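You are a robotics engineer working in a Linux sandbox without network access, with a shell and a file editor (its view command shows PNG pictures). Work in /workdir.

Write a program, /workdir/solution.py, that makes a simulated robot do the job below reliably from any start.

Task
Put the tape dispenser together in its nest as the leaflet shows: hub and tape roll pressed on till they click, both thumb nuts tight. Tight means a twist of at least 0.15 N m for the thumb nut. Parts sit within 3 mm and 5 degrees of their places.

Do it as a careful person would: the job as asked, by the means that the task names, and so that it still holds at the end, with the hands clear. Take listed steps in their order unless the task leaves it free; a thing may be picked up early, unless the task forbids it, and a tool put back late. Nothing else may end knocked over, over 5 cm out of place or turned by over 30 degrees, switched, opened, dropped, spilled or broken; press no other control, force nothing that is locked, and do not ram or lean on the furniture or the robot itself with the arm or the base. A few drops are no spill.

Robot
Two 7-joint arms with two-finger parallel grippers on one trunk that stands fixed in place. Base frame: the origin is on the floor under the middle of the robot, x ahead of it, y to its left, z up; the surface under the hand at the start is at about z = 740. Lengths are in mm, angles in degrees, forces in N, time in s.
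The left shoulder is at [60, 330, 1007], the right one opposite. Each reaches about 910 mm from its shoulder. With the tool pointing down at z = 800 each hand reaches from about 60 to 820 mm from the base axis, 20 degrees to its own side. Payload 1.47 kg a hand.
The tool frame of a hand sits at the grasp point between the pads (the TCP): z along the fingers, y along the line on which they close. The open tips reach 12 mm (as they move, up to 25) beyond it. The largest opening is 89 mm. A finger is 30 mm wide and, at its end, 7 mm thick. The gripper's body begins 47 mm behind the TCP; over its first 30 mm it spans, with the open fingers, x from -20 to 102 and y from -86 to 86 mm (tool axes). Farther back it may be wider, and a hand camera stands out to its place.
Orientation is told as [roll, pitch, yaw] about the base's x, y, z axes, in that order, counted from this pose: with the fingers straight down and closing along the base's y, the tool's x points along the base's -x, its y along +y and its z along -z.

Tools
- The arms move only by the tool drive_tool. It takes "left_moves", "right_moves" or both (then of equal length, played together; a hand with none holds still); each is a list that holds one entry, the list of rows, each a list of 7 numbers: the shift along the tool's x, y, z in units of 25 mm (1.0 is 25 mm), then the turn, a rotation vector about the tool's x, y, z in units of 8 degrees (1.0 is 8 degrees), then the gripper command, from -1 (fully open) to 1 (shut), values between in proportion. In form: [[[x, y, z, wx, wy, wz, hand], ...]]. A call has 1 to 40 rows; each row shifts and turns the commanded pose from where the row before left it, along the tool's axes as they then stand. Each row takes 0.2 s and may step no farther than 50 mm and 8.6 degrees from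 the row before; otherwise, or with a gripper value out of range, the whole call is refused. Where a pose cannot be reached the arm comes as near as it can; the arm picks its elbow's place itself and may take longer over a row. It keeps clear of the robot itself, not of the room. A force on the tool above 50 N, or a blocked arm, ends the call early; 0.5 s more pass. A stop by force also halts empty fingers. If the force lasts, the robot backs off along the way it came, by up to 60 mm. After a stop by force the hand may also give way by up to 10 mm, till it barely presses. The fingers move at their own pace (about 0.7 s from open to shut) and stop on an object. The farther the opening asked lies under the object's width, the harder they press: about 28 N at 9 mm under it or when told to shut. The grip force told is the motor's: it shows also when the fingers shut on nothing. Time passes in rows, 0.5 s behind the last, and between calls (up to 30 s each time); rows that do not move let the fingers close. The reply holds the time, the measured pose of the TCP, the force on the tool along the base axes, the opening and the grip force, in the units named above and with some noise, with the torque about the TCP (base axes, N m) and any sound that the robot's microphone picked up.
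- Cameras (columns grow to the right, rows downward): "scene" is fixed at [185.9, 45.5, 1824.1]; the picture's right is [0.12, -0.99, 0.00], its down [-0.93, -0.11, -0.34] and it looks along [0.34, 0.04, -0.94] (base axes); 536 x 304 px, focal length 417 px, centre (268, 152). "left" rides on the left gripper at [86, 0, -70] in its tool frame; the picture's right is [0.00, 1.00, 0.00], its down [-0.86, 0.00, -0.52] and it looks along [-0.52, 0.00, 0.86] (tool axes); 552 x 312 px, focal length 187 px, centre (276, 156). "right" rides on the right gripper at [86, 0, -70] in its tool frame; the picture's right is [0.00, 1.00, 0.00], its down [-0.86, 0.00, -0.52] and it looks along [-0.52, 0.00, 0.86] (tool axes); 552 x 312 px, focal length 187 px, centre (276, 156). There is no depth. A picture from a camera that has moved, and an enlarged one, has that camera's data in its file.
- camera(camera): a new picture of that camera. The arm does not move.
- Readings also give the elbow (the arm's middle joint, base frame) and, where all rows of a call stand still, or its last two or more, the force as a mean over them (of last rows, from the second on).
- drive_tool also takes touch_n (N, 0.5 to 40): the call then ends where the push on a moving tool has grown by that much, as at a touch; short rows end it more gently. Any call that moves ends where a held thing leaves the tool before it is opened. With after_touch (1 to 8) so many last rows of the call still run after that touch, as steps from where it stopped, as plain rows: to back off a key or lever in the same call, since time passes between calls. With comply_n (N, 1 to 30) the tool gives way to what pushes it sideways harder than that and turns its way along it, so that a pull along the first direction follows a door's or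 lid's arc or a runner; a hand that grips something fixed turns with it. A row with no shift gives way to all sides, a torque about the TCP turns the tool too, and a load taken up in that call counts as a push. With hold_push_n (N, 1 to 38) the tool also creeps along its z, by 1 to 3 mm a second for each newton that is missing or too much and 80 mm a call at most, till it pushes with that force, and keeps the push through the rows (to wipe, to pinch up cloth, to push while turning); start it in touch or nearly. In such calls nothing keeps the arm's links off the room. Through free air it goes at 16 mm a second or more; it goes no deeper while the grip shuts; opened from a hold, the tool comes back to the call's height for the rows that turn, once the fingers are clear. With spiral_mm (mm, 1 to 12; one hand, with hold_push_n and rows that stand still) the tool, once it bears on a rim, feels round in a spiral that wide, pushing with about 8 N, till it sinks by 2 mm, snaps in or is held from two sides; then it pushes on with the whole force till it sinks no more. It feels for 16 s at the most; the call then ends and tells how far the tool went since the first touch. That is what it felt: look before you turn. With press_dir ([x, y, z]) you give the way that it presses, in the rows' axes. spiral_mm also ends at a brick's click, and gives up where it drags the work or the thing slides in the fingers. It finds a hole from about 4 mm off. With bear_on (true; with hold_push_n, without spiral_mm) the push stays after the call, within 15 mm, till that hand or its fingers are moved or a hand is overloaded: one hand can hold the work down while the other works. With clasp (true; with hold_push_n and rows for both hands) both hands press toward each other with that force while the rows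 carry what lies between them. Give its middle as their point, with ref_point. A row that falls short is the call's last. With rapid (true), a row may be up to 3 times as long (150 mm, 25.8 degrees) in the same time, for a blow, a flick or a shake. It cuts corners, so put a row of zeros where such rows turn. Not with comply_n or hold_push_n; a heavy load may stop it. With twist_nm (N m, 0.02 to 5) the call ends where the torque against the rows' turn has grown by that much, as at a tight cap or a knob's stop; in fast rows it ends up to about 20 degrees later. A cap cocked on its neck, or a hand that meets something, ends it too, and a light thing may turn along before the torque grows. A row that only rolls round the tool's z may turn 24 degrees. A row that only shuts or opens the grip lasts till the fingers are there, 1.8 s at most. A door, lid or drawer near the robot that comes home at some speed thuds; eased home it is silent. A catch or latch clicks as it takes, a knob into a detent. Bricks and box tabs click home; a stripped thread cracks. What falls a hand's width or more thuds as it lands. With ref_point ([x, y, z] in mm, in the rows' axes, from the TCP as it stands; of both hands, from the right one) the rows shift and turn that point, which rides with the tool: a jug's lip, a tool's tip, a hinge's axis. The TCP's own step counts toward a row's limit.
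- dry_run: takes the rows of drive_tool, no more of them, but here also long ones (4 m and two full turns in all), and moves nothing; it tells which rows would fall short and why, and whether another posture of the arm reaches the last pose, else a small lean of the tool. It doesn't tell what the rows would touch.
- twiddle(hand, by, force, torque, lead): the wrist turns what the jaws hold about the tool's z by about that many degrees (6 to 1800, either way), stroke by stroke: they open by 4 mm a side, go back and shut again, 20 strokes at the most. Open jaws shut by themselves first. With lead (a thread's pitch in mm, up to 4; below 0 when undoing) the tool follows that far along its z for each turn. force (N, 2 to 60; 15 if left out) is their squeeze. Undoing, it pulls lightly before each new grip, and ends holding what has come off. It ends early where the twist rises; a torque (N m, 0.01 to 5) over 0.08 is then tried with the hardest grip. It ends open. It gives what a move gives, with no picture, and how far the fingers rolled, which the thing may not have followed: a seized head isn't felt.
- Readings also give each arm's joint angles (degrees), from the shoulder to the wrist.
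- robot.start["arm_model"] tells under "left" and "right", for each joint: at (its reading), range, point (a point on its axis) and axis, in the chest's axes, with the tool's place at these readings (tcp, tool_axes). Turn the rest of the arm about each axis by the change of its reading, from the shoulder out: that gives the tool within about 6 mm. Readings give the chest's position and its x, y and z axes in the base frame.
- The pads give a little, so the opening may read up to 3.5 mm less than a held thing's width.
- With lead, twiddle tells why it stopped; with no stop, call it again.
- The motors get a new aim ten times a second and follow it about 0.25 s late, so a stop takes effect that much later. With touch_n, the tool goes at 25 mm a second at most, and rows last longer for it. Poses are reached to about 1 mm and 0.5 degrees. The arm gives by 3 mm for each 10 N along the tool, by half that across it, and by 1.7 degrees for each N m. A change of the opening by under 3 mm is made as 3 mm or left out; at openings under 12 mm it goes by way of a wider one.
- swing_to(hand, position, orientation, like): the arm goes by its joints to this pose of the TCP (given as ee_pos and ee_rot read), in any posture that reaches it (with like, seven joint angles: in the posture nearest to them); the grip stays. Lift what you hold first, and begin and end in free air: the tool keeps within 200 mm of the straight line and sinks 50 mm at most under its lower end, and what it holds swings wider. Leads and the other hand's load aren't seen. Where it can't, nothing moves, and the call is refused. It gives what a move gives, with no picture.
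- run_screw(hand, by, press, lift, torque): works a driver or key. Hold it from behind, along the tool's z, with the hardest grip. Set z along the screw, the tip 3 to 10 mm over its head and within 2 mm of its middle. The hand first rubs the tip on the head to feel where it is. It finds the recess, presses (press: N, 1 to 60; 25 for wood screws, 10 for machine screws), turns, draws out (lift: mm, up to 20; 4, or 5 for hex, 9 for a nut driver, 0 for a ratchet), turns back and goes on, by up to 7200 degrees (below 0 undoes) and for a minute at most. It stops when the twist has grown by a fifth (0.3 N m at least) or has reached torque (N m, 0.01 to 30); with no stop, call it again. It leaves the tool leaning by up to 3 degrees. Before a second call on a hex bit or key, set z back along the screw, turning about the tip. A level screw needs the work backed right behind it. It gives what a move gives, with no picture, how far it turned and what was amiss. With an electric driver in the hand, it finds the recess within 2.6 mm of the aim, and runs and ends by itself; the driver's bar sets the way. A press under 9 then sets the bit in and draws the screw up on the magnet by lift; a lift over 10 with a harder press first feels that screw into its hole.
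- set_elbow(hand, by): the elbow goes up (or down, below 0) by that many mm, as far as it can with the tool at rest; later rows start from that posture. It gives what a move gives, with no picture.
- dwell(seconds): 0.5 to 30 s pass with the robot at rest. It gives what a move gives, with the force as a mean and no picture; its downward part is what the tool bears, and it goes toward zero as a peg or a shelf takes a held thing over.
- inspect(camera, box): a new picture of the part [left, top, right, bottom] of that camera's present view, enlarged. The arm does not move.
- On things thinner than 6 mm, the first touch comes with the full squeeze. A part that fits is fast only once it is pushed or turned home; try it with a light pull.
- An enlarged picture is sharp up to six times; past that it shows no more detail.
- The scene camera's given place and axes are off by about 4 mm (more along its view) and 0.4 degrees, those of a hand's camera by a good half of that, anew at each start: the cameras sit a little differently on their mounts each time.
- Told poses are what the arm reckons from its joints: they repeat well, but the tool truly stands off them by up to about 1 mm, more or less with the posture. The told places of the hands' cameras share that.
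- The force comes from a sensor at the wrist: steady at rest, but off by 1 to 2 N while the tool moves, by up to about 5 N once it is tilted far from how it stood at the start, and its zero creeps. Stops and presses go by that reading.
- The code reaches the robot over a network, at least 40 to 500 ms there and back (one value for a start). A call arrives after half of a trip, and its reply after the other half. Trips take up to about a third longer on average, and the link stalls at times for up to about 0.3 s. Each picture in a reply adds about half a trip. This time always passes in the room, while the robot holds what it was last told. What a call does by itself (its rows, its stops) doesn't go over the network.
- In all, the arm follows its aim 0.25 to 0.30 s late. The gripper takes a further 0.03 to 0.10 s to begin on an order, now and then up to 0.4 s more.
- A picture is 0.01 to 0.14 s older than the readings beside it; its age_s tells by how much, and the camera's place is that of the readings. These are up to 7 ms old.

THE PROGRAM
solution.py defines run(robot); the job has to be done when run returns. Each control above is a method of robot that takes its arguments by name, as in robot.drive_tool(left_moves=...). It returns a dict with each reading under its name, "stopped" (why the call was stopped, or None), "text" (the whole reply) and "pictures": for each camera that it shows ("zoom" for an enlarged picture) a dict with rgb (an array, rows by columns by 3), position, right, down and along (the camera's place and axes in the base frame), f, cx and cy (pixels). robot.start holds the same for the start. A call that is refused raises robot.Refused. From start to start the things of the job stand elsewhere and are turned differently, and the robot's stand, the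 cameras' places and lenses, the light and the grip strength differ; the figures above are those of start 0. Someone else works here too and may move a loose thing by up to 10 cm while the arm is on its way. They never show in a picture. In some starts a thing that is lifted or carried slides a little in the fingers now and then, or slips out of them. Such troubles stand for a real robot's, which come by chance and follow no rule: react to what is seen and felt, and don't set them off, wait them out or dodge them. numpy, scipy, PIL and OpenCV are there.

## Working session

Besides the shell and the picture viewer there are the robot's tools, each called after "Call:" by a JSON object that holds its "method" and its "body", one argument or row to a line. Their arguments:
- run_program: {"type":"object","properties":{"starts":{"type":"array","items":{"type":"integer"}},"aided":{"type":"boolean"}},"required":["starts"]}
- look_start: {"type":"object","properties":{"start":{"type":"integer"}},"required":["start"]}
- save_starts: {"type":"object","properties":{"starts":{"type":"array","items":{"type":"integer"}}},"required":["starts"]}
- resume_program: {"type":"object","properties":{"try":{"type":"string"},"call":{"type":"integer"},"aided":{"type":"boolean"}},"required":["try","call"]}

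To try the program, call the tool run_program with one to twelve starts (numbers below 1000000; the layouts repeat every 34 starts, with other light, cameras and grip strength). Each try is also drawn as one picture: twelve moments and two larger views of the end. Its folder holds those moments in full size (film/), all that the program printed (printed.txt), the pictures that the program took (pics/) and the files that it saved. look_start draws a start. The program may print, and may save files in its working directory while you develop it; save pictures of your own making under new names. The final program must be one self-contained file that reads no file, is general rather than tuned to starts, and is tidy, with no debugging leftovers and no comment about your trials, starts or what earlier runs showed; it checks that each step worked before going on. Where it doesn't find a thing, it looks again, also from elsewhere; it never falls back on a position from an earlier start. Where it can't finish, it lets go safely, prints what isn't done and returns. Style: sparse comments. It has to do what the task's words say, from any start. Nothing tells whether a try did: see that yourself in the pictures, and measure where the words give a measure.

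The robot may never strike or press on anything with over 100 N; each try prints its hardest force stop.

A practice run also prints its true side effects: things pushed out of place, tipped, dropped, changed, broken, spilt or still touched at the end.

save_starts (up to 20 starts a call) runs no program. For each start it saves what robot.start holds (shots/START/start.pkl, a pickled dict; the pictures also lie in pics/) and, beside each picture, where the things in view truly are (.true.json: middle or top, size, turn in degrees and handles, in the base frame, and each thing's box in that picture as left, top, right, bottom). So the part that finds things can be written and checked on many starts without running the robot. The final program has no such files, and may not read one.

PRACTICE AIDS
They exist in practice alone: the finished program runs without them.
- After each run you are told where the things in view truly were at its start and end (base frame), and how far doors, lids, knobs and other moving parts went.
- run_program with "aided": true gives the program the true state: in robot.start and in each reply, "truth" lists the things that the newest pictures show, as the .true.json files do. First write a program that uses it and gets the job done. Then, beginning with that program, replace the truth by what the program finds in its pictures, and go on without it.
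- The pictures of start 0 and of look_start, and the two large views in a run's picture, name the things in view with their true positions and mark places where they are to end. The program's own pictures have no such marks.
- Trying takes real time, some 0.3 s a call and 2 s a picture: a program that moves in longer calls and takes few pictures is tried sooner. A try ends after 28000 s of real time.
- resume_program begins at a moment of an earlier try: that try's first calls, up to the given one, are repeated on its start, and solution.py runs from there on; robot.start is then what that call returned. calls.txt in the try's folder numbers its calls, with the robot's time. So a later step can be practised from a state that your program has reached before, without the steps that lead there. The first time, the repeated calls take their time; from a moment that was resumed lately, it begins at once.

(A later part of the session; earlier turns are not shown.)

```bash
cd /workdir; ls runs/112_start185 runs/112_start185/film | head -40; ls dev | head -100; cat dev/head_y.py dev/head_z.py dev/head_w.py; cat dev/mkres.py
```

```text
runs/112_start185:
calls.txt
film
film.png
pics
printed.txt
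solution.py

runs/112_start185/film:
00_0s.png
01_38s.png
02_77s.png
03_132s.png
04_185s.png
05_257s.png
06_357s.png
07_491s.png
08_638s.png
09_785s.png
10_924s.png
11_1033s.png
a.png
a_geo_old.py
b.png
ba.py
base.py
body_b.py
body_leaf.py
body_lift.py
body_press.py
body_side.py
body_swap.py
c.png
cal4.pkl
cases.py
d.png
d1.py
drop_hook.py
dropbuild.sh
e2.sh
ed.py
edge.py
exp2.py
exp_head.py
exp_twist.py
f1.py
fake.py
head_t.py
head_w.py
head_x.py
head_y.py
head_z.py
layouts.pkl
lg.sh
lib.py
lp.py
m0.png
m1.png
m2.png
mc.pkl
mc.txt
mkres.py
mont.py
nuts.py
ortho.py
ramp.py
rings.py
s.sh
show.py
side.py
strip.py
sum.py
sv.py
t1.py
t10.py
t11.py
t12.py
t13.py
t14.py
t15.py
t16.py
t17.py
t18.py
t19.py
t2.py
t20.py
t21.py
t22.py
t23.py
t24.py
t25.py
t26.py
t27.py
t28.py
t29.py
t3.py
t4.py
t5.py
t6.py
t7.py
t8.py
t9.py
t9b.py
tab.py
tail_noplate.py
tail_true.py
tilt.py
tilt2.py
tw.py
two.py
two2.py
two3.py
    job.leaflet = apply(flat_pose(815, 20, 740, 0), LEAFLET)
    A, B = job.parts[-2:]
    st = {'s': 0}
    def truth():
        arm, first = st['arm'], st['first']
        t = robot.camera(camera=arm.side)['truth']
        n = min((x for x in t if x['name'] == 'thumb nut'), key=lambda x: np.hypot(*(x['centre'][:2] - first[:2, 3])))
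        st['s'] += (st.get('y', n['yaw']) - n['yaw'] + 150) % 360 - 150; st['y'] = n['yaw']
        return '%d%s' % (st['s'], str([(x['tilt'], int(x['centre'][2]) - 800) for x in t if x['name'] == 'side plate']).replace(' ', '')[1:-1])
    def at(arm, nut, yaw, s=0, up=0):
        job.let_go(arm)
        T = pointing_down(apply(nut.pose, (4 + up + tip_reach(27)) * UP), yaw)
        job.travel(arm, job.aloft(T)); arm.asked_gap = 29; arm.settle(raised(T, 16)); arm.feel(-16 * UP)
        st.clear(); st.update(s=s, arm=arm, first=T); truth()
    def turn_by(n, step):
        arm, first = st['arm'], st['first']
        arm.jaws(0); o = []
        for i in range(n):
            arm.play([arm.aim @ flat_pose(0, 0, a / 360, a) for a in steps(0, step, 4 if abs(step) < 30 else 20)[1:]])
            tq = robot.dwell(seconds=0.5)[arm.side + '_wrist_torque'][2]
            o.append('%s:%d' % (truth(), round(100 * tq)))
        arm.jaws(27); arm.play([first @ flat_pose(0, 0, 0, a) for a in steps(n * step, 0, 22)]); print(*o)
    def plate_truth(a):
        return ' '.join('%s%d/%d' % (x['name'][0], x['tilt'], x['centre'][2] - 780) for x in robot.camera(camera=a.side)['truth'] if x['name'] in ('side plate', 'dispenser frame'))
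    def rib(moves):
        for arm in job.arms: job.let_go(arm)
        plate = job.plate
        plan = job.plan(plate, plate.pose, [plate.pose])
        a = plan.arm; grasp = plate.pose @ plan.hold
        job.travel(a, job.aloft(grasp)); a.asked_gap = 22; a.settle(raised(grasp, 16)); a.feel(-16 * UP); f0 = a.force; a.jaws(0)
        F = plate.pose @ flat_pose(*RIB_MIDDLE, 0, RIB_HEADING); G = a.aim
        for m in moves:
            T = F @ pose(m[:3], turn(m[3:] or (0, 0, 0))) @ inv(F) @ G
            a.play(a.line(a.aim, T, 2) + [T] * 2)
            print(m, np.round((a.force - f0) @ F[:3, :3], 1), plate_truth(a), end='; ')
        a.move(G); job.let_go(a, 8); print()
    def bear_by(push, angle=24, torque=0.3):
        arm, first = st['arm'], st['first']
        f0 = arm.force; arm.bear(push); before = truth(); arm.jaws(0); G = arm.aim; c = pose(first[:3, 3] + tip_reach(27) * first[:3, 2])
        free = arm.play([c @ flat_pose(0, 0, -a / 360, -a) @ inv(c) @ G for a in steps(0, angle, 2)], twist_nm=torque)
        tq = [l for l in _LOG if 'twist_nm' in l][-1].split('] [')[3].split(']')[0].split(',')[2]
        print('%s>%s%s %s %.0fN' % (before, truth(), '' if free else '!', tq, (arm.force - f0)[2]), end=' | ')
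        arm.jaws(27); arm.play(arm.line(arm.aim, first)); arm.aim = raised(arm.aim, 0.5 * (arm.tool - arm.aim)[2, 3])
    def push_by(push, n, step, torque=0.3):
        arm, first = st['arm'], st['first']
        f0 = arm.force; arm.jaws(0)
        for _ in range(3): arm.steer(push + f0[2] - arm.force[2], 0.4)
        print('[%s %.0fN dz %.1f]' % (truth(), (arm.force - f0)[2], arm.tool[2, 3] - first[2, 3]), end=' ')
        for i in range(n):
            free = arm.play([arm.aim @ flat_pose(0, 0, a / 360, a) for a in steps(0, step, 3)], twist_nm=torque)
            tq = [l for l in _LOG if 'twist_nm' in l][-1].split('] [')[3].split(']')[0].split(',')[2]
            print('%s%s %s %.0fN' % (truth(), '' if free else '!', tq, (arm.force - f0)[2]), end=' | ')
        print('dz %.1f' % (arm.tool[2, 3] - first[2, 3]))
        arm.steer(f0[2] - arm.force[2], 0.55); arm.jaws(27); arm.play(arm.line(arm.aim, first)); arm.aim = raised(arm.aim, 0.5 * (arm.tool - arm.aim)[2, 3])
    HP = np.vstack([list(product(steps(x0, x1, 12), steps(y0, y1, 12), steps(z0, z1, 12))) for x0, x1, y0, y1, z0, z1 in hand_boxes(0)])
    def finger_pose(p, yaw, lean_dir, tilt):
        R = turn(tilt * np.cross(UP, turn(lean_dir * UP)[:, 0])) @ pointing_down((0, 0, 0), yaw)[:3, :3]
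        c = np.array([(x, y, tip_reach(0)) for x in (-15, 15) for y in (-7, 7)]) @ R.T
        return pose(p - c[c[:, 2] < c[:, 2].min() + 0.1].mean(0), R)
    def hold(L, force, f0=np.zeros(3), side=np.zeros(3)):
        for _ in range(8):
            miss = force * UP + side - (L.force - f0)
            T = pose(-np.clip(0.22 * miss, -2, 2)) @ L.aim
            L.play(L.line(L.aim, T, 1) + [T] * 2)
        print('hold', np.round(L.force - f0, 1), np.round(L.tool[:3, 3], 1), truth())
    def side_cam(arm, target, h, d):
        eye = np.array(target) - d * np.array([np.cos(np.radians(h)), np.sin(np.radians(h)), 0])
        T = pointing_down(eye, h + 180, -38) @ pose(-arm.eye[:3, 3])
        arm.move(job.aloft(T)); arm.lower(T)
    L, R = job.arms
    def loose(t, x, y, yaw=0): t.pose = flat_pose(x, y, 740, yaw); t.fitted = False
    def put(t):
        for _ in range(3):
            if not t.fitted: job.bring(t)
    def run_down(arm, nut, yaw, to=1990, stroke=140):
        job.let_go(arm)
        T = pointing_down(apply(nut.pose, (4 + tip_reach(27)) * UP), yaw)
        job.travel(arm, job.aloft(T)); arm.asked_gap = 29; arm.settle(raised(T, 20)); arm.feel(-14 * UP)
        st.clear(); st.update(s=0, arm=arm, first=T); truth()
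        for _ in range(to // stroke + 3):
            if st["s"] >= to - 5: break
            a = min(stroke, to - st['s']); f0 = arm.force
            arm.jaws(0); arm.play([arm.aim @ flat_pose(0, 0, b / 360, b) for b in steps(0, a, 23)]); truth()
            T = st['first'] = pose(0.1 * np.clip(arm.force - f0, -3, 3) * (1, 1, 0)) @ T
            arm.jaws(27); arm.play([raised(T, max(6 - st['s'] / 360, 0)) @ flat_pose(0, 0, 0, b) for b in steps(a, 0, 22)])
            arm.aim = raised(arm.aim, 0.5 * (arm.tool - arm.aim)[2, 3])
    def two_hands(first, b, tilt=-56):
        g = GRIPS[PLATE][0]
        low = 15 * np.sin(np.radians(tilt))
        T = job.plate.pose @ raised(pointing_down(g.point, g.along + 180, tilt) @ pose((low, 0, -tip_reach(12))), abs(low) - low ** 2 / 15)
        job.travel(R, job.aloft(T)); R.asked_gap = 22; R.settle(raised(T, 16)); R.feel(-16 * UP); f0 = R.force; R.jaws(0)
        first = pointing_down(first[:3, 3], -20); side = pose((25, -12, 0))
        L.move(pointing_down((520, 400, 1060), -20), pointing_down((700, 280, 1000), -40), side @ raised(first, 120), side @ raised(first, 35))
        L.asked_gap = 29; L.settle(raised(first, 16)); L.feel(-16 * UP)
        st.clear(); st.update(s=b, arm=L, first=first); print(truth())
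        return f0
    def _steer(self, more, give, **push):
        outward = self.outward(self.tool)
        shift = 0.2 * self.force * (1, 1, 0) - more * (0.27 * outward + give * UP)
        T = pose(self.aim[:3, 3] + shift, turn(0.06 * more * np.cross(UP, outward)) @ self.aim[:3, :3])
        return self.play(self.line(self.aim, T, 1.2) + [T] * 2, **push)
    def _bear(self, force):
        force += self.force[2]
        if not self.feel(-8 * UP, 3, 1.5):
            for _ in range(2): self.steer(force - self.force[2], 0.55)
    Arm.steer, Arm.bear = _steer, _bear
    def poke(arm, p, yaw, force):
        job.let_go(arm)
        T = pointing_down(apply(job.frame.pose, p) + tip_reach(0) * UP, yaw)
        arm.move(job.aloft(T)); arm.jaws(0); arm.settle(raised(T, 10)); arm.feel(-14 * UP, 2, 1.5)
        arm.play([arm.aim] * 5, hold_push_n=force, bear_on=True)
        print('poke', arm.force, round(arm.tool[2, 3] - T[2, 3], 1), plate_truth(arm), end=' -> ')
        arm.withdraw(30 * UP); arm.jaws(OPEN); print(plate_truth(arm))
    def press_at(p, yaw=90, tilt=62):
        T = finger_pose(apply(job.frame.pose, p), yaw, yaw, tilt)
        room = min(clearance(st['first'] @ flat_pose(0, 0, 0, a), 27, apply(raised(T, h), HP)) for a in (0, 10, 20) for h in (0, 5))
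        print('at', p, 'room %.0f' % room, end=' ')
        if room < 2: print(); return None
        back = pose(60 * turn(yaw * UP)[:, 0] + 14 * UP) @ T
        if L.asked_gap: L.jaws(0); L.move(job.aloft(L.aim), raised(pose((0, 80, 0)) @ back, 100))
        L.move(back); L.move(raised(T, 6)); L.move(raised(T, 4)); f0 = L.force
        print(L.feel(-10 * UP, 3, 1.5), np.round(L.tool[:3, 3] - T[:3, 3], 1))
        return f0, T, back
    def leave(c): L.withdraw(8 * UP); L.move(c[2])
    def probe(seq):
        arm, first = st['arm'], st['first']
        arm.jaws(0); o = []
        for step in seq:
            arm.play([arm.aim @ flat_pose(0, 0, a / 360, a) for a in steps(0, step, 4)[1:]])
            dyn = float([l for l in _LOG if '_moves' in l][-1].split('] [')[3].split(']')[0].split(',')[2])
            tq = robot.dwell(seconds=0.5)[arm.side + '_wrist_torque'][2]
            o.append('%s:%d/%d' % (truth(), round(100 * dyn), round(100 * tq)))
        arm.jaws(27); arm.play([first @ flat_pose(0, 0, 0, a) for a in steps(sum(seq) + 0.01, 0, 22)]); print(*o)
"""usage: mkres.py RUN body.py : appends a resume harness (everything fitted) to solution.py"""
from show import *
import base64,zlib,subprocess
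run=sys.argv[1]; s=pickle.load(open('/workdir/shots/0/start.pkl','rb'))
log=open(f'/workdir/runs/{run}/log.txt').read()
import re
mounts={m[1]:[float(x) for x in m[2].split()] for m in re.finditer(r'# calibrated (\w+) \[(.*?)\]',log)}
m=re.search(r'# calibrated left.*<(\S+) (\S+) .* (\S+)>',log); nest=[float(x) for x in m.groups()]
subprocess.run('/workdir/build.sh')
open('/workdir/solution.py','a').write(f'''
def _run(robot):
    robot.start=dict(robot.start); robot.start["arm_model"]={s['arm_model']!r}
    robot.start["pictures"]={{side:robot.camera(camera=side)["pictures"][side] for side in ("left","right")}}
    job=Job(robot)
    for arm in job.arms: arm.mount[:]={mounts!r}[arm.side]
    job.nest.pose=flat_pose({nest[0]},{nest[1]},740,{nest[2]}); job.nest.fitted=True
    for t in job.parts: t.pose=job.seat(t); t.fitted=True
'''+open(sys.argv[2]).read())
```

View /workdir/runs/112_start185/film.png

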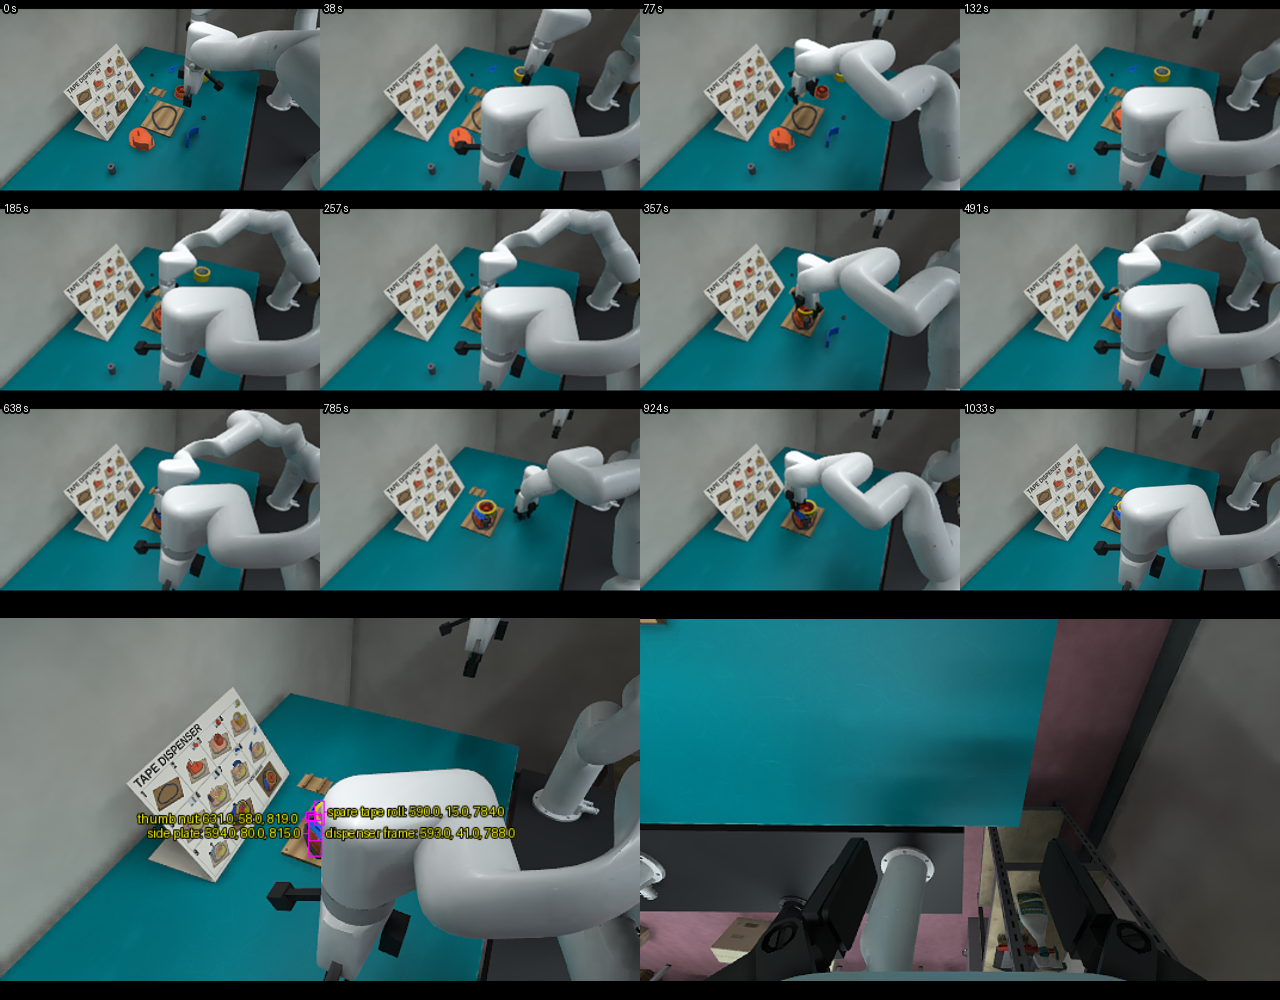

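```bash
cd /workdir/runs; for d in $(ls -d 0[5-9]*_* 10*_* 11[01]*_* | tail -75); do s=$(wc -c < $d/printed.txt); if [ $s -gt 60 ]; then echo "$d $s"; fi; done | tr '\n' ';'; echo; cat ../dev/tail_noplate.py | head -30
```

```text
050_start180 92;051_start180 94;052_start180 608;053_start180 466;055_start180 617;056_start180 312;057_start180 219;058_start180 582;059_start180 222;060_start180 327;061_start174 348;061_start176 308;061_start178 307;061_start180 313;062_start174 117;062_start175 110;062_start176 125;062_start177 156;062_start178 232;062_start179 110;063_start175 97;064_start180 229;065_start180 608;066_start180 1018;067_start180 1140;068_start180 512;069_start180 200;070_start180 308;071_start180 446;072_start180 188;073_start180 352;074_start180 351;075_start180 774;076_start180 299;077_start180 387;078_start180 307;079_start180 257;080_start180 667;081_start180 274;082_start180 365;083_start180 240;084_start180 291;085_start180 406;086_start180 165;087_start180 371;088_start180 325;089_start180 913;090_start180 253;091_start180 191;092_start180 542;093_start180 681;095_start180 215;096_start180 223;097_start180 354;098_start180 261;101_start180 257;102_start180 303;103_start180 577;104_start180 985;105_start180 488;106_start180 143;107_start180 979;108_start180 595;109_start180 317;110_start180 311;111_start180 538;

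def _run(robot):
    job = Job(robot); job.begin()
    job.seated = lambda: True
    play = Arm.play; st = {}
    def play2(self, poses, **k):
        if 'twist_nm' in k and 'y' not in st:
            t = robot.camera(camera=self.side).get('truth') or []
            n = min((x for x in t if x['name'] == 'thumb nut'), key=lambda x: np.hypot(*(x['centre'][:2] - self.tool[:2, 3])))
            st.update(y=n['yaw'], s=0, z=None); print('yaw0', n['yaw'], end=' ')
        r = play(self, poses, **k)
        if 'twist_nm' in k:
            t = robot.camera(camera=self.side).get('truth') or []
            n = min((x for x in t if x['name'] == 'thumb nut'), key=lambda x: np.hypot(*(x['centre'][:2] - self.tool[:2, 3])))
            d = (st['y'] - n['yaw'] + 90) % 360 - 90; st['s'] += d; st['y'] = n['yaw']
            if n['centre'][2] != st['z'] or not r: print('%d-%d:%d%s' % (st['s'] - d, st['s'], n['centre'][2] - 800, '' if r else '!'), end=' ')
            st['z'] = n['centre'][2]
        return r
    Arm.play = play2
    global THREAD
    for thing in job.parts[1:]:
        if thing.pose is not None: job.persist(job.clear_away, thing)
    job.persist(job.install, job.frame)
    for t in job.parts[-2:]:
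        THREAD = 7
        st.clear(); job.persist(job.install, t); print('yaw1', st['y'])
```

```bash
cd /workdir/runs; for d in 061_start174 061_start180 064_start180 065_start180 066_start180 067_start180 068_start180 071_start180 075_start180 080_start180 089_start180 092_start180 093_start180 103_start180 104_start180 107_start180; do echo "== $d"; cat $d/printed.txt; done
```

```text
== 061_start174
yaw0 -23.0 0-144:24 288-432:23 576-720:22 1008-1152:21 1297-1441:20 1729-1873:19 2017-2149:18! 2149-2155:19! 2155-2160:18! 2160-2161:18! 2161-2161:18! 2161-2160:18! yaw1 -23.0
yaw0 1.0 0-144:24 433-577:23 720-864:22 1153-1297:21 1728-1873:20 1873-2017:19 2017-2148:19! 2148-2155:19! 2155-2160:19! 2160-2160:19! 2160-2160:19! 2160-2159:19! yaw1 2.0
== 061_start180
yaw0 -137.0 0-144:24 289-433:23 577-721:22 1009-1154:21 1297-1441:20 1729-1873:19 2017-2155:18! 2155-2159:19! 2159-2161:18 2161-2160:18! 2160-2160:18! 2160-2160:18! yaw1 -137.0
yaw0 -136.0 0-144:24 432-576:23 720-863:22 1152-1296:21 1440-1584:20 1871-2015:19 2015-2156:19! 2156-2160:19! 2161-2159:19! yaw1 -135.0
== 064_start180
119(2,16):-1
149(3,16):-2 179(3,16):-1 209(3,16):-2
5 [-0.4 -0.4  5.4] 1.3 209(2,15) 
15 [-3.8 -3.2 15.3] 1.1 209(1,16) 
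209(3,16)
217(3,16):-1 225(3,16):-2 233(4,16):0 241(4,17):1 249(4,17):4 257(4,17):3 265(4,17):4 273(4,17):6
== 065_start180
119(2,16):-2
239(4,18):2
270(4,17):4 286(4,18):6
5 [-2.3 -1.4  5.1] 1.4 285(2,16) 
10 [-3.2 -2.3  9.6] 1.3 285(2,16) 
15 [-5.1 -2.5 15.3] 1.7 285(1,16) 
22 [-5.6 -3.1 21.9] 1.6 285(1,16) 
30 [-6.6 -3.3 29.5] 1.8 284(2,16) 
284(4,18)
292(4,17):12 299(4,17):9 307(4,17):11 310(4,17):11 312(4,17):11 313(4,17):10 314(4,17):12 316(4,17):13 318(4,17):13 320(4,17):13 321(4,17):13 322(4,17):14
323(4,17):14 326(4,17):16 327(4,18):16 328(4,18):14 328(4,18):13 330(4,18):16 331(4,18):16 331(4,18):14 331(4,18):15 332(4,18):19 333(4,18):15 333(4,17):14
331(4,17):-4 330(4,17):-6 328(4,18):-4 325(4,18):-6 323(4,17):2
== 066_start180
119(2,15):-2
127(3,15):1 135(3,15):3 143(3,15):7 151(2,15):0 159(2,15):2
touch [ 0.3 -0.4 -0.8] [-0.6 -0.4  0.1] 158(2,15)
push [ 0.9  2.1 -2.2] [-2.   0.1  9.3] 158(2,15)
turn [ 1.5  1.  -0.8] [-1.9 -1.4  9.8] 22.9 False 171(1,16)
open [ 1.6  1.2 -0.4] [-0.4  0.1 -0.8]
171(2,15):6 176(2,15):6 183(2,15):8 189(2,15):9
touch [-2.6 -0.8 -0.9] [-1.8 -0.3  2. ] 187(2,15)
push [-1.7  2.8 -3.1] [-4.9  1.  15.1] 187(2,15)
turn [-0.5  2.1 -1.3] [-4.2 -0.1 14.9] 23.1 False 199(1,16)
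open [-2.   1.1 -1.8] [-2.6 -1.   0. ]
; bear(22)
              ~~~~^^^^
  File "solution.py", line 1702, in bear
    arm.aim = arm.tool; arm.withdraw(T[:3, 3] - arm.tool[:3, 3]); arm.move(first)
                                                                  ~~~~~~~~^^^^^^^
  File "solution.py", line 767, in move
    raise Trouble(f"the {self.side} arm was stopped: {self.stopped}")
<run_path>.Trouble: the right arm was stopped: stopped in row 3 (right hand): the held thing left the tool; the commanded pose is now the measured one

== 067_start180
120(2,15):-4
140(3,15):2 160(3,15):5 171(4,15):7 186(4,15):7
push [ 1.2  1.3 -5.2] [-2.9 -1.  12.2] 186(2,15) turn [ 1.6  0.2 -4.1] [-2.5 -1.7 12. ] 22.9 False 211(1,16) 211(4,15):12 212(4,15):11
push [ 1.2  2.  -5.2] [-4.  -1.7 11.3] 212(1,15) turn [ 1.8  0.8 -4. ] [-3.3 -2.3 11.5] 23.1 False 236(1,16) 236(5,15):13 238(5,15):14
push [ 1.1  2.1 -5.3] [-4.2 -1.3 15. ] 237(1,15) turn [ 2.4  1.5 -4.1] [-3.2 -1.5 16. ] 23.1 False 260(1,16) 261(5,15):19 262(5,15):19
push [ 1.3  3.  -5.2] [-4.8 -1.1 15.6] 261(1,16) turn [ 1.8  2.2 -3.9] [-4.3 -2.1 15.6] 22.9 False 283(1,16) 285(5,15):22 285(5,15):1
push [ 1.4  2.5 -5.7] [-4.7 -1.1 15.4] 285(1,16) turn [ 2.2  1.7 -4.2] [-4.  -2.4 16.6] 22.4 False 306(1,16) 297(5,15):20 297(5,15):24
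push [ 1.4  2.2 -5.6] [-3.8 -1.2 15.2] 296(1,16) turn [ 2.3  1.5 -4.1] [-3.  -2.1 14.9] 23.1 False 320(1,16) 319(4,15):37 319(4,15):30
push [ 1.2  2.7 -5.8] [-4.7 -0.9 15.1] 319(2,15) turn [ 2.3  1.6 -4.3] [-4.3 -2.5 15.6] 22.9 False 341(1,16) 340(4,15):24 340(5,15):19
push [ 0.9  3.  -6. ] [-5.2 -0.4 15.2] 340(2,15) turn [ 2.2  2.6 -4.2] [-4.4 -1.1 16.2] 23.1 False 358(2,17) 342(5,15):26 342(5,15):20
== 068_start180
165(3,15) 827.7 [631.1, 57.9, 841.3] ['fingers rolled: 151.0', 'strokes: 3', 'stopped: the twist at the wrist rose to the torque asked for']
181(4,15) 840.4 [631.0, 57.1, 840.8] ['fingers rolled: 10.0', 'strokes: 2', 'stopped: the twist at the wrist rose to the torque asked for']
220(4,15) 860.8 [631.0, 58.1, 840.9] ['fingers rolled: 200.0', 'strokes: 2']
232(5,15) 880.2 [631.3, 57.5, 840.5] ['fingers rolled: 200.0', 'strokes: 2']
240(5,15) 908.6 [630.9, 57.7, 840.3] ['fingers rolled: 200.0', 'strokes: 3']
== 071_start180
-1:-9 -2:-6 -3:-10 -4:-11 -5:-12 -6:-9 -7:-9 -8:-7 -9:-12 -10:-9 -11:-9 -12:-11 -13:-8 -14:-7 -15:-10 -16:-8
-19:-7 -20:-13 -21:-10 -22:-10 -23:-13 -24:-12 -25:-15 -26:-11 -27:-12 -28:-9 -29:-13 -29:-10 -31:-12 -32:-11 -33:-10 -34:-14
-31:11 -29:11 -27:12 -25:12 -23:13 -21:14 -19:18 -17:17 -15:16 -13:17 -11:17 -9:16
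-9:16 -8:16 -7:19 -6:16 -5:17 -4:18 -3:20 -1:22 0:21 1:30 1:37 1:44
1:29 1:26 1:30 1:30 1:28 1:25 1:29 1:28 1:25 1:33 1:37 1:42
== 075_start180
2380(5,15):-19 2380(5,15):-19 2379(5,16):-16 2379(5,16):-12 2379(5,15):-12 2379(5,16):-16
(0, 0, 1) [ 0.5 -1.  -1.2] d0/9 s3/36; (0, 0, 3) [ 0.3 -0.7 -3.5] d0/11 s3/38; 
2380(5,15):16 2380(5,15):8 2380(5,15):12
(0, 2, 0) [ 0.5 -2.2 -0.1] d0/9 s2/35; (0, 3, 0) [ 0.7 -3.4  0. ] d0/9 s2/35; (0, -2, 0) [0.4 2.7 0. ] d0/8 s2/35; (0, -3, 0) [ 0.9  3.3 -0.1] d0/9 s2/35; (2, 0, 0) [-2.  -0.9  0.3] d0/9 s2/35; (3, 0, 0) [-4.1 -0.6  1.2] d0/9 s2/35; (-2, 0, 0) [ 2.6 -1.4 -0.2] d0/9 s2/35; (-3, 0, 0) [ 3.9 -1.4 -0.2] d1/9 s2/36; (0, 0, 0, 0, 0, 3) [-2.  -1.5  0.3] d0/9 s2/35; (0, 0, 0, 0, 0, -3) [ 1.1 -1.7  0. ] d0/9 s2/35; (0, 0, 0.5, -3, 0, 0) [0.4 1.1 0.4] d1/10 s1/36; (0, 0, 1, -6, 0, 0) [2.3 2.2 0. ] d3/11 s1/36; 
2381(5,15):14 2381(5,15):12 2381(5,15):15 2381(5,15):26
== 080_start180
2116(2,15):-2
-80 [9, 19, 14] True
False [-0.7 -0.1  0. ]
[-1.5  0.6  3.9] [-0.6  0.  -0.2] 2116(1,15)
[-2.2  0.8  5.7] [-0.6  0.  -0.3] 2116(1,15)
[-3.1  1.2  7.7] [-0.5  0.  -0.4] 2116(1,15)
2124(1,15):1 2131(1,15):-2 2139(1,15):0 2148(1,15):0 2155(2,15):0
2163(2,15):2 2171(2,15):2 2179(2,15):2 2187(2,15):0 2195(2,15):1
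2203(2,15):4 2211(2,15):3 2219(2,15):2 2227(2,15):4 2235(2,15):3
2243(2,15):2 2251(2,15):2 2259(2,15):2 2267(2,15):4 2275(2,15):3
[-2.5  0.6  7.6]
2275(5,15):15 2275(5,15):19 2276(5,15):20 2278(5,15):18 2279(5,15):19 2280(5,15):19
2277(5,15):-7 2275(5,15):-5 2275(5,15):-5 2273(5,15):-3 2273(5,15):-3 2272(5,15):-4 2271(5,15):-4 2270(5,15):-5
== 089_start180
(0, 2, 0) [ 0.3 -2.3  0.4] d0/8 s1/36; 
2089(1,16):-1
2101(2,16):-2 2113(2,16):0 2125(3,16):0 2137(3,16):1 2149(4,16):-1 2161(4,16):0
2173(4,16):1 2185(4,16):0 2197(3,16):0 2209(3,16):-2 2221(4,16):2
2112(4,16):3
1990(3,16):2
(0, -2, 0) [-0.2  1.2  0.5] d0/8 s1/36; 
2090(1,16):1
2102(2,16):-1 2114(2,16):0 2126(3,16):-1 2138(3,16):-2 2150(3,16):-3 2162(4,16):-1
2174(4,16):1 2186(4,16):-2 2198(3,16):-1 2210(3,16):-1 2222(4,16):2
2112(4,16):4
1990(2,16):3
(2, 0, 0) [-3.6  0.1  1.5] d0/9 s0/36; 
2089(1,16):-1
2102(2,16):-2 2114(2,16):-2 2125(3,16):-3 2137(3,16):0 2149(3,16):-2 2161(3,16):-1
2173(4,16):0 2185(4,16):1 2197(3,16):-1 2209(3,16):4 2221(4,16):3
2112(4,16):3
1989(3,16):4
(-2, 0, 0) [ 0.7 -0.3 -0.9] d0/8 s1/36; 
2090(1,16):0
2103(2,16):-2 2115(2,16):0 2126(2,16):-1 2138(3,16):-1 2150(3,16):-1 2162(3,16):1
2174(4,16):1 2186(4,16):1 2198(3,16):0 2210(3,16):0 2222(4,17):2
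2113(4,16):2
1989(4,16):3
== 092_start180
1900(1,16):2
1810(1,16):3
1720(1,16):3
1720(1,16)
hold [ 0.2  0.1 -1.2] [582.9  89.4 842.3] 1720(1,17)
1735(1,17):-2 1750(1,17):-2
1765(1,17):-3 1780(1,17):-2
1795(1,17):-2 1810(1,17):-2
1825(1,17):-2 1840(1,17):-2
1855(1,17):1 1870(1,17):-2
1885(1,17):-4 1900(1,17):-2
1915(1,17):-2 1930(1,17):0
1945(1,17):-2 1960(1,17):-3
1975(1,17):-2 1989(1,17):-1
2005(1,17):-2 2020(1,17):-2
2035(1,17):-1 2050(1,17):0
2065(1,17):-3 2080(1,17):-1
2095(1,17):-1 2110(1,17):-2
2125(1,17):0 2140(2,17):2
2155(2,17):1 2168(2,17):5
2183(2,17):4 2197(3,17):4
== 093_start180
(0, 0, -1, 0, 0, 0) [-0.9 -0.9  1.9] [ 0.2  -0.21  0.  ] d0/9 s3/37 2203(3,17):4 2209(3,17):4 2214(3,17):5
(0, 0, -2, -2, 0, 0) [-0.1 -0.   2.9] [ 0.29 -0.19  0.05] d1/10 s2/37 2219(3,17):7 2225(3,17):7 2231(3,17):8
(0, 0, -3, -4, 0, 0) [ 0.4 -0.1  4.8] [ 0.32 -0.19  0.02] d1/9 s3/37 2232(3,17):7 2234(3,17):9 2240(3,17):11
(0, 0, -5, -4, 0, 0) [-1.1 -2.4  7.8] [ 0.15 -0.23  0.06] d0/9 s3/37 2240(3,17):9 2241(3,17):8 2242(3,17):8
(0, 0, -5, -6, 0, 0) [-0.5 -1.6  8.2] [ 0.28 -0.22  0.07] d1/9 s3/37 2242(4,17):0 2242(4,17):-1 2242(3,17):1
(0, 0, -1, 0, 0, 0) [-1.2 -1.2 -3.1] [ 0.02 -0.04  0.04] d1/10 s4/39 2240(4,19):-3 2239(4,19):-5 2239(4,19):-3 2238(4,19):-6 2237(4,19):-7
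== 103_start180
2119(2,16):-1
2119(2,16)
hold [0.1 0.2 2.3] [582.2  87.8 840.7] 2119(5,16)
2129(4,16):-1 2139(4,16):-2 2149(4,16):0
2157(4,16):1 2165(4,16):3 2173(4,16):2
hold [0.1 0.9 2.8] [581.7  87.4 840.7] 2173(4,16)
2165(4,16):-3 2157(4,16):1 2150(4,16):1
2142(4,16):2 2133(4,16):2 2125(4,16):0
2133(4,16):0 2141(4,16):-3 2149(4,16):-2
2157(4,16):0 2165(4,16):0 2173(4,16):2
hold [-0.2 -0.1  2.4] [583.2  87.8 841.9] 2173(3,17)
2165(3,17):0 2157(3,16):0 2149(3,16):1
2141(3,16):-1 2133(3,16):2 2125(3,16):1
2133(3,16):-3 2141(3,16):-2 2149(3,16):1
2157(3,16):1 2165(3,16):-1 2173(3,16):0
== 104_start180
2 0 hold [-1.6 -1.8  6.7] [582.1  89.  840.5] 2119(4,15)
d0/8 s4/35 2132(4,15):-3 2143(3,15):-3 2155(4,15):-1
2 0 hold [ 0.  -0.6 14. ] [581.9  88.8 840.3] 2155(4,15)
d0/8 s4/35 2143(4,15):2
2149(3,15):0 2155(4,15):0
2.5 -1.5 hold [ 0.3 -0.5 14. ] [581.   88.9 839.6] 2155(4,15)
d0/8 s4/35 2143(4,15):1
2149(4,15):0 2155(4,15):1
1.5 3 hold [ 0.   0.  -0.2] [584.2  88.5 843.1] 2155(4,18)
d0/8 s4/38 2143(4,18):1
2149(3,18):0 2155(3,18):-2
1.5 4.5 hold [-0.1  0.   1.6] [584.7  88.  843.8] 2155(4,18)
d0/8 s4/38 2143(4,18):2
2149(4,18):0 2155(4,18):-3
0 4 hold [-0.1 -0.2 -1.2] [585.   88.4 843.4] 2156(4,18)
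d0/9 s4/38 2144(4,18):0
2150(4,18):1 2156(4,18):2
4 4 hold [ 0.1 -0.6 -1.5] [583.7  87.2 843.7] 2154(5,18)
d0/9 s5/38 2142(5,18):-3
2148(5,18):0 2154(4,18):2
-2 3 hold [ 0.2 -0.3 -1.6] [585.4  90.7 843.2] 2154(3,18)
d2/11 s3/38 2143(3,18):-3
2148(3,18):4 2154(2,18):4
2 7 hold [-0.3  0.  -0.9] [586.4  87.  846.8] 2154(6,21)
d1/10 s6/41 2142(6,20):-1
2148(5,20):1 2154(5,20):3
== 107_start180
2116(2,15):-2
at (-81, 15, 61) room 15 False [-0.4 -0.   0.1]
hold [-0.5 -0.4 11.9] [605.1 110.1 837.3] 2116(1,15)
2128(1,15):-1 2140(1,15):0
2148(1,15):-2 2156(1,15):1 2164(1,15):0
2172(2,15):0 2180(2,15):1 2188(2,15):1
2184(2,15):-1 2164(1,15):3
2141(1,15):3
2116(1,15):0
hold [-1.7  0.4 27.4] [605.1 109.9 836.5] 2117(1,15)
2129(1,15):3 2141(1,15):1
2149(1,15):2 2157(1,15):3 2165(1,15):6
2173(1,15):3 2181(1,15):3 2189(1,15):3
2185(1,15):-1 2165(1,15):3
2141(1,15):1
2117(1,16):0
at (-69, 4, 69.5) room 6 False [0.5 0.2 0.9]
hold [-1.3  0.2 10.6] [595.1  98.5 846.6] 2116(2,15)
2128(2,15):-2 2131(2,15):24
2130(2,15):12 2131(2,15):35 2131(2,15):28
2131(2,15):17 2131(2,15):39 2131(2,15):25
2129(2,15):-19 2128(2,15):-25
2128(2,15):-23
2128(2,15):-23
hold [-1.2  0.9 26.4] [594.7  98.5 846.6] 2129(2,15)
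2130(2,15):18 2130(2,15):23
2130(2,15):13 2130(2,15):32 2130(2,15):25
2130(2,15):13 2131(2,15):32 2130(2,15):25
2130(2,15):-21 2129(2,15):-27
2129(2,15):-24
2129(2,15):-25
```

```bash
cd /workdir/runs; for d in 067_start180 068_start180 070_start180 072_start180 073_start180 074_start180 075_start180 080_start180 107_start180; do echo "== $d: $(grep 'truth thumb nut (63' $d/log.txt | awk '{print $6}' | sort | uniq -c | tr '\n' ' ')  A: $(grep 'truth thumb nut (55' $d/log.txt | awk '{print $6}' | sort | uniq -c | tr '\n' ' ')"; done; for d in 069 070 072 073 074 076 077 078 079 081 082 083 084 085 086 087 088 090 091 095 096 097 098 101 102; do echo "== $d"; cat ${d}_start180/printed.txt | cut -c1-330; done
```

```text
== 067_start180:      15 818.0)      64 819.0)   A:      13 818.0)      14 819.0)       2 820.0) 
== 068_start180:       6 819.0)   A:       4 818.0) 
== 070_start180:      30 818.0)      41 819.0)       4 820.0)       3 821.0)       4 822.0)       2 823.0)       5 824.0)       1 825.0)   A:      13 818.0)       2 819.0) 
== 072_start180:       1 818.0)       8 819.0)       3 820.0)   A:       6 818.0)      10 819.0)       8 820.0)       6 821.0)       9 822.0)       9 823.0)       9 824.0)       2 825.0) 
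== 073_start180:      26 819.0)       1 821.0)       1 822.0)   A:       7 818.0)       3 819.0)       1 820.0)       1 821.0) 
== 074_start180:       5 819.0)   A:      21 818.0)       9 819.0) 
== 075_start180:       8 818.0)      13 819.0)       1 821.0)   A:      10 818.0)       6 819.0)       1 820.0)       1 821.0) 
== 080_start180:       4 818.0)      35 819.0)   A:       5 818.0)       6 819.0) 
== 107_start180:      40 819.0)   A:       7 818.0) 
== 069
2148:03!(-3,0) 2167:03!(-1,-1) 2191:02(6,7) 2213:02(8,6) 2237:02(11,6) 2259:02(8,6) 2283:02(9,8) 2306:02(11,8) 2309:02!(-3,0) 2310:02!(-4,0) 2309:02!(-1,0) 2312:05(23,-1) 2313:05(18,0) 2311:05!(-7,0) 
== 070
2040:01(5,5) 2063:01(10,5) 2087:01(8,5) 2110:01(9,5) 2134:02(8,5) 2157:02(9,5) 2180:02(7,4) 2204:02(6,5) 2228:02(5,5) 2251:02(13,5) 2275:02(11,4) 2297:02(10,5) 2320:02(14,6) 2333:02!(-6,0) 2356:02(12,6) 2377:02(12,5) 2381:02!(-3,0) 2381:02!(-5,0) 2381:02!(-6,0) 2382:05(18,-1) 2382:05(22,-1) 2381:05!(-9,-1) 
== 072
-168.0 819.0 04 | -48.0 819.0 04 | 72.0 819.0 03 | -168.0 819.0 03 | 
2019:01(1,0) 2082:01(-2,-1) 2145:01(1,-1) 2172:02!(-14,0) 2172:02!(-7,-1) 2173:02(23,-1) 2173:02(22,0) 2172:02!(-9,0) 
== 073
119(2,15):-1
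127(3,15):2 135(3,15):4 143(2,15):0 151(2,15):1
lift 1 [ 0.5 -0.8 -1.5] [('disp', 0, 789.0), ('side', 2, 816.0)]
lift 2 [ 0.3 -0.6 -1.3] [('disp', 0, 790.0), ('side', 2, 817.0)]
lift 3 [ 0.1 -0.5 -3.6] [('disp', 0, 791.0), ('side', 2, 818.0)]
156(3,15):7 162(3,15):7 168(2,15):3 174(2,15):3 180(2,15):8 186(2,15):6 192(2,15):7 198(2,15):9
== 074
1(4,15):33 1(4,16):32 1(4,16):27 1(4,16):19 1(4,16):18 1(2,16):36
1(4,15):34 1(4,15):32 1(4,16):27 1(4,15):20 1(4,16):20 1(4,16):36
-1(4,15):-21 -2(4,15):-20 -3(4,15):-20 -6(3,15):-2 -10(4,15):-3 -12(4,15):-3 -16(4,15):-1 -19(4,15):-2 -21(4,15):-2 -24(4,15):-3
-22(4,15):7 -18(4,15):8 -12(4,15):6 -7(4,15):7 -1(4,16):8 3(3,15):5 9(4,16):11 15(2,15):9
== 076
2379(5,15):-22 2379(5,16):-19 2379(5,16):-12 2379(5,16):-16 2378(5,16):-28 2378(5,16):-24 2378(5,16):-21 2378(5,16):-17 2378(5,15):-12 2377(5,15):-26
2377(5,16):-27 2377(5,16):-21 2376(5,16):-16 2377(5,16):-13 2376(5,16):-23 2376(5,16):-24 2376(5,16):-23 2376(5,16):-15 2376(5,15):-6 2375(5,15):-14
== 077
2146(3,16):-1 2158(3,16):-3 2170(4,16):-2 2182(4,16):-2 2194(4,16):0
(0, 0, 0) [-0.3 -0.5  0. ] d0/8 s2/36; (0, 0, 0, -2, 0, 0) [ 0.2  0.2 -0.4] d0/9 s0/36; (0, 0, -1, -3, 0, 0) [ 0.  -0.3  1.9] d0/9 s0/36; (0, 0, 0, -5, 0, 0) [-0.2  1.3  2. ] d2/10 s2/37; (0, 0, 1, -5, 0, 0) [ 0.5  0.3 -0.2] d2/10 s2/37; 
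2200(3,16):-2 2206(3,16):1 2212(3,16):0 2218(4,16):3 2224(4,16):3 2230(4,17):1
== 078
2134(1,16)>2158(1,16) 0.07 5N | 2157(1,16)>2181(1,16) 0.0 5N | 2180(2,16)>2205(1,16) 0.09 6N | 2204(3,16)>2228(2,17) 0.06 5N | 2228(3,16)>2252(2,16) 0.07 4N | 2252(2,16)>2275(3,17) 0.05 5N | 2275(2,16)>2297(3,16) 0.07 4N | 
2303(4,17):17 2305(4,17):23 2305(4,17):13 2306(4,17):13 2306(4,17):8 2306(4,17):14
== 079
2126(2,15):-4
[2126(2,15) 9N dz -0.7] 2137(2,15) 0.05 10N | 2149(3,15) 0.08 10N | 2161(3,15) 0.09 10N | 2172(3,15) 0.14 10N | 2184(3,15) 0.08 10N | 2195(4,15) 0.13 9N | dz -1.3
2197(4,15):7 2199(4,15):10 2202(4,15):2 2206(4,15):8 2212(4,15):9 2218(4,15):11
== 081
2295(2,15):5 2309(2,15):12
2309(2,15):25 2329(2,15):4
2344(2,15):5 2359(2,15):8
2371(2,15):8 2390(2,15):7
2398(2,15):28 2398(2,15):12
2398(2,15):30 2398(2,15):14
2398(2,15):30 2398(2,15):12
2398(2,15):30 2398(2,15):12
2398(2,15):31 2398(2,15):14
2398(2,15):30 2398(2,15):11
== 082
2397(2,15):-13 2397(2,15):-13 2397(2,15):-11 2397(2,15):-9 2397(2,15):-17 2394(2,15):-5 2392(2,15):-1 2389(2,15):-3 2386(2,15):-3 2383(2,15):-3
2386(2,15):8 2390(2,15):8 2395(2,15):9 2398(2,15):32 2398(2,15):28 2398(2,15):26 2398(2,15):20 2398(2,15):11
2398(2,15):17 2398(2,15):14 2398(2,15):17 2398(2,15):30 2398(2,15):30 2398(2,15):22 2398(2,15):21 2398(2,15):15
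== 083
hold [-1.3 -0.5 20.5] [582.2 111.6 840.2] 2116(1,15)
2136(1,15):1 2156(1,15):-1
2175(1,15):1 2196(2,15):1
2216(2,15):3 2236(2,15):2
2256(2,15):-1 2273(2,15):4
2293(2,15):2 2309(2,15):11
2309(2,15):28 2328(2,15):6
2344(2,15):8 2354(2,15):25
== 084
hold [ 2.4 -5.7 13.5] [581.1 113.3 840.2] 2115(1,16)
hold [ 2.8 -5.1 13.4] [579.4 116.8 840.5] 2115(3,17)
2135(3,17):3 2155(3,17):3
2175(3,17):3 2195(2,17):7
2215(2,17):5 2235(1,17):6
2255(1,16):3 2272(1,16):9
2292(1,16):5 2307(1,16):12
2308(1,16):27 2327(1,16):9
2343(1,16):7 2353(1,16):30
== 085
2353(2,15):-19 2353(2,15):-22 2352(2,15):-24 2352(2,15):-22 2352(2,15):-19 2352(2,15):-17 2352(2,15):-16 2352(2,15):-14
2370(2,15):9 2389(2,15):10
2399(2,15):29 2399(2,15):14
2399(2,15):29 2399(2,15):14
2399(2,15):31 2399(2,15):13
2399(2,15):28 2399(2,15):17
2399(2,15):30 2399(2,15):13
2398(2,15):-14 2398(2,15):-11 2398(2,15):-9 2398(2,15):-12 2398(2,15):-20 2397(2,15):-22 2397(2,15):-24 2397(2,15):-26
== 086
1900(1,16):2
1990(1,16):-2
2020(1,16):-2
2049(1,16):-1
2079(2,16):-2
2109(2,16):-1
2139(3,16):-3
2169(3,16):-2
2199(3,16):-2
2229(4,17):-2
2259(4,17):5
2286(4,17):8
== 087
2141(2,15):1
2153(2,15):-16 2135(3,16):-4
2149(3,15):12 2163(2,15):1 2166(3,15):13
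2166(3,16):19 2166(3,16):30 2166(3,16):13
2166(3,16):21 2166(3,16):30 2166(3,16):13
2176(4,15):2
2147(3,15):-3 2129(4,15):-1
2143(4,15):2 2157(3,15):4 2170(3,15):7
2184(3,15):7 2198(3,15):7 2212(3,15):10
2223(3,16):14 2236(3,16):14 2249(2,16):18
2252(2,15):12 2264(2,16):17 2269(2,16):16
== 088
2106(2,15):-2
True
12.1
-35 [12, 16, 13]
True [632.2  59.4 841.6]
2106(1,15)
hold [-0.3 -0.2 -3.4] [582.   89.9 842.8] 2106(2,17)
2115(2,17):1 2125(2,17):3 2135(2,17):1
2145(2,17):2 2155(2,17):3 2165(2,17):1
2175(2,17):0 2185(2,17):3 2195(2,17):2
2205(2,17):2 2215(2,17):2 2224(2,17):1
2234(2,16):4 2244(2,17):1 2254(2,17):4
== 090
2120(2,16):0
2250(4,17):0
2180(4,16):3
2110(4,16):3
2119(3,16):-1 2128(3,16):0 2137(3,16):-1
2146(3,16):0 2155(4,16):0 2164(4,16):-2
2173(4,16):0 2182(4,16):-2 2192(4,16):-1
2201(3,16):-2 2210(3,16):1 2219(4,16):1
2228(4,17):1 2237(4,17):2 2246(4,17):2
== 091
2110(0,-54):0
2120(0,-54):0 2130(0,-54):1 2140(0,-54):6 2150(0,-54):11 2160(0,-54):15 2161(0,-54):35
2161(0,-54):25 2161(0,-54):11 2161(0,-54):28 2161(0,-54):22 2161(0,-54):12 2161(0,-54):36
== 095
250 the left arm was stopped: stopped in row 2 (left hand): the force on the tool changed by as much as was asked (hand on the other arm); the commanded pose now lies on the row's line, as far along as the tool got
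== 096
hold [-0.7  0.4 11.1] [582.5 111.4 840.4] 2116(1,15)
2132(1,15):-1 2148(1,15):0
2164(2,15):-2 2180(2,15):-2
2196(2,15):1 2211(2,15):2
2228(2,15):5 2244(2,15):4
2260(2,15):1 2275(2,15):2
2292(2,15):4 2308(2,15):4
2306(5,15)
== 097
1950(1,16):4
False [0.2 0.1 0.5]
hold [ 0.7 -0.1  7.2] [605.8 110.3 837.4] 1950(0,16)
1962(0,16):-1 1974(0,16):0
1986(0,16):-1 1998(0,16):0
2010(0,16):-1 2022(0,16):-1
2034(0,16):-2 2046(0,16):-1
2058(0,16):-2 2070(0,16):0
2081(0,16):-1 2094(0,16):1
2106(0,16):2 2117(1,16):3
2129(1,16):2 2141(1,16):7
2153(2,16):3 2165(2,16):4
2176(2,16):8 2188(2,16):7
== 098
2070(0,-54):0
2080(0,-54):1 2090(0,-54):0 2100(0,-54):1 2110(0,-54):1
2118(0,-54):0 2126(0,-54):1 2134(0,-54):4 2142(0,-54):6
2148(0,-54):10 2154(0,-54):15 2159(0,-54):18 2162(0,-54):32 2162(0,-54):25 2162(0,-54):20
2161(0,-54):20 2161(0,-54):10 2162(0,-54):29
== 101
2026(1,16):-1
2070(1,16):-1
2080(1,16):1 2090(1,16):2 2100(1,16):0 2110(1,16):0
2118(1,16):-1 2126(1,16):0 2134(1,16):0 2142(2,16):-1
2148(2,16):1 2154(2,16):2 2160(2,16):0 2166(2,16):-1 2171(2,15):22 2171(2,15):16
2171(2,15):19 2171(2,15):12 2171(2,15):26
== 102
2116(2,15):-1
2116(2,15)>2134(2,15) 0.12 6N | 2133(2,15)>2149(2,15) 0.17 6N | 2148(2,15)>2164(2,15) 0.12 7N | 2164(2,15)>2180(2,15) 0.12 7N | 2179(2,15)>2194(2,15) 0.1 7N | 2193(2,15)>2208(2,15) 0.14 6N | 2209(4,15):14 2212(3,16):14 2214(4,15):11 2215(4,15):11
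2212(4,15):-4 2209(4,16):-3 2207(4,15):-3
```

```bash
cd /workdir/runs; grep -n 'truth' 075_start180/log.txt | grep -E 'thumb|frame|plate ' | head -14; echo; grep -n 'truth' 076_start180/log.txt | grep -E 'thumb|frame|side' | head -8; echo; grep 'truth' 096_start180/log.txt | grep -E 'thumb nut \(63|frame|side' | cut -c9- | tr '\n' ';' | sed 's/thumb nut/n/g; s/\.0//g; s/side plate/P/g; s/dispenser frame/F/g'; ls 042_start180 | head; cat 112_start185/calls.txt | tail -3; grep -c . 112_start185/calls.txt
```

```text
2:  truth dispenser frame (593.0, 41.0, 788.0) tilt 0 yaw -91.0
6:  truth side plate (594.0, 81.0, 815.0) tilt 4 yaw -91.0
9:  truth thumb nut (631.0, 57.0, 819.0) tilt 1 yaw 16.0
10:  truth thumb nut (558.0, 93.0, 818.0) tilt 0 yaw -130.0
11:  truth plate rest (710.0, -130.0, 747.0) tilt 0 yaw -90.0
24:  truth dispenser frame (594.0, 41.0, 788.0) tilt 0 yaw -91.0
26:  truth side plate (594.0, 81.0, 815.0) tilt 5 yaw -90.0
27:  truth thumb nut (631.0, 58.0, 819.0) tilt 1 yaw 16.0
29:  truth dispenser frame (593.0, 41.0, 788.0) tilt 0 yaw -89.0
33:  truth side plate (593.0, 81.0, 815.0) tilt 5 yaw -89.0
36:  truth thumb nut (631.0, 59.0, 819.0) tilt 1 yaw 18.0
37:  truth thumb nut (556.0, 92.0, 818.0) tilt 0 yaw -128.0
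41:  truth dispenser frame (593.0, 41.0, 789.0) tilt 0 yaw -89.0
45:  truth thumb nut (631.0, 58.0, 819.0) tilt 1 yaw 18.0

2:  truth dispenser frame (593.0, 41.0, 788.0) tilt 0 yaw -91.0
5:  truth side plate (594.0, 80.0, 815.0) tilt 5 yaw -91.0
8:  truth thumb nut (631.0, 57.0, 819.0) tilt 1 yaw 18.0
9:  truth thumb nut (558.0, 93.0, 818.0) tilt 0 yaw -130.0
16:  truth side plate (594.0, 81.0, 815.0) tilt 5 yaw -91.0
18:  truth dispenser frame (593.0, 41.0, 788.0) tilt 0 yaw -89.0
22:  truth side plate (593.0, 81.0, 815.0) tilt 5 yaw -89.0
25:  truth thumb nut (631.0, 59.0, 819.0) tilt 1 yaw 20.0

F (594, 41, 788) tilt 0 yaw -90;P (595, 81, 815) tilt 2 yaw -90;n (632, 58, 819) tilt 0 yaw -79;P (595, 81, 815) tilt 1 yaw -90;P (595, 81, 815) tilt 1 yaw -91;F (594, 41, 788) tilt 0 yaw -91;F (593, 41, 788) tilt 0 yaw -91;n (631, 58, 819) tilt 0 yaw -79;n (631, 57, 819) tilt 0 yaw -79;n (631, 57, 819) tilt 0 yaw -95;P (594, 81, 815) tilt 1 yaw -91;n (631, 57, 819) tilt 0 yaw -111;P (595, 81, 815) tilt 2 yaw -91;n (631, 57, 819) tilt 0 yaw -127;n (631, 57, 819) tilt 0 yaw -143;n (631, 57, 819) tilt 0 yaw -159;n (631, 57, 819) tilt 0 yaw -174;n (631, 57, 819) tilt 0 yaw -175;n (631, 57, 819) tilt 0 yaw 169;F (593, 41, 789) tilt 0 yaw -91;n (631, 57, 819) tilt 0 yaw 153;n (631, 57, 818) tilt 0 yaw 137;n (631, 57, 818) tilt 0 yaw 122;n (631, 57, 818) tilt 0 yaw 105;n (631, 57, 818) tilt 0 yaw 89;n (631, 57, 818) tilt 0 yaw 90;F (593, 41, 788) tilt 0 yaw -90;P (593, 81, 815) tilt 5 yaw -90;n (630, 58, 819) tilt 1 yaw 91;calls.txt
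film
film.png
log.txt
notes.pkl
pics
printed.txt
solution.py
624 1026.3 s inspect
625 1028.7 s drive_tool
626 1032.5 s drive_tool
626
```

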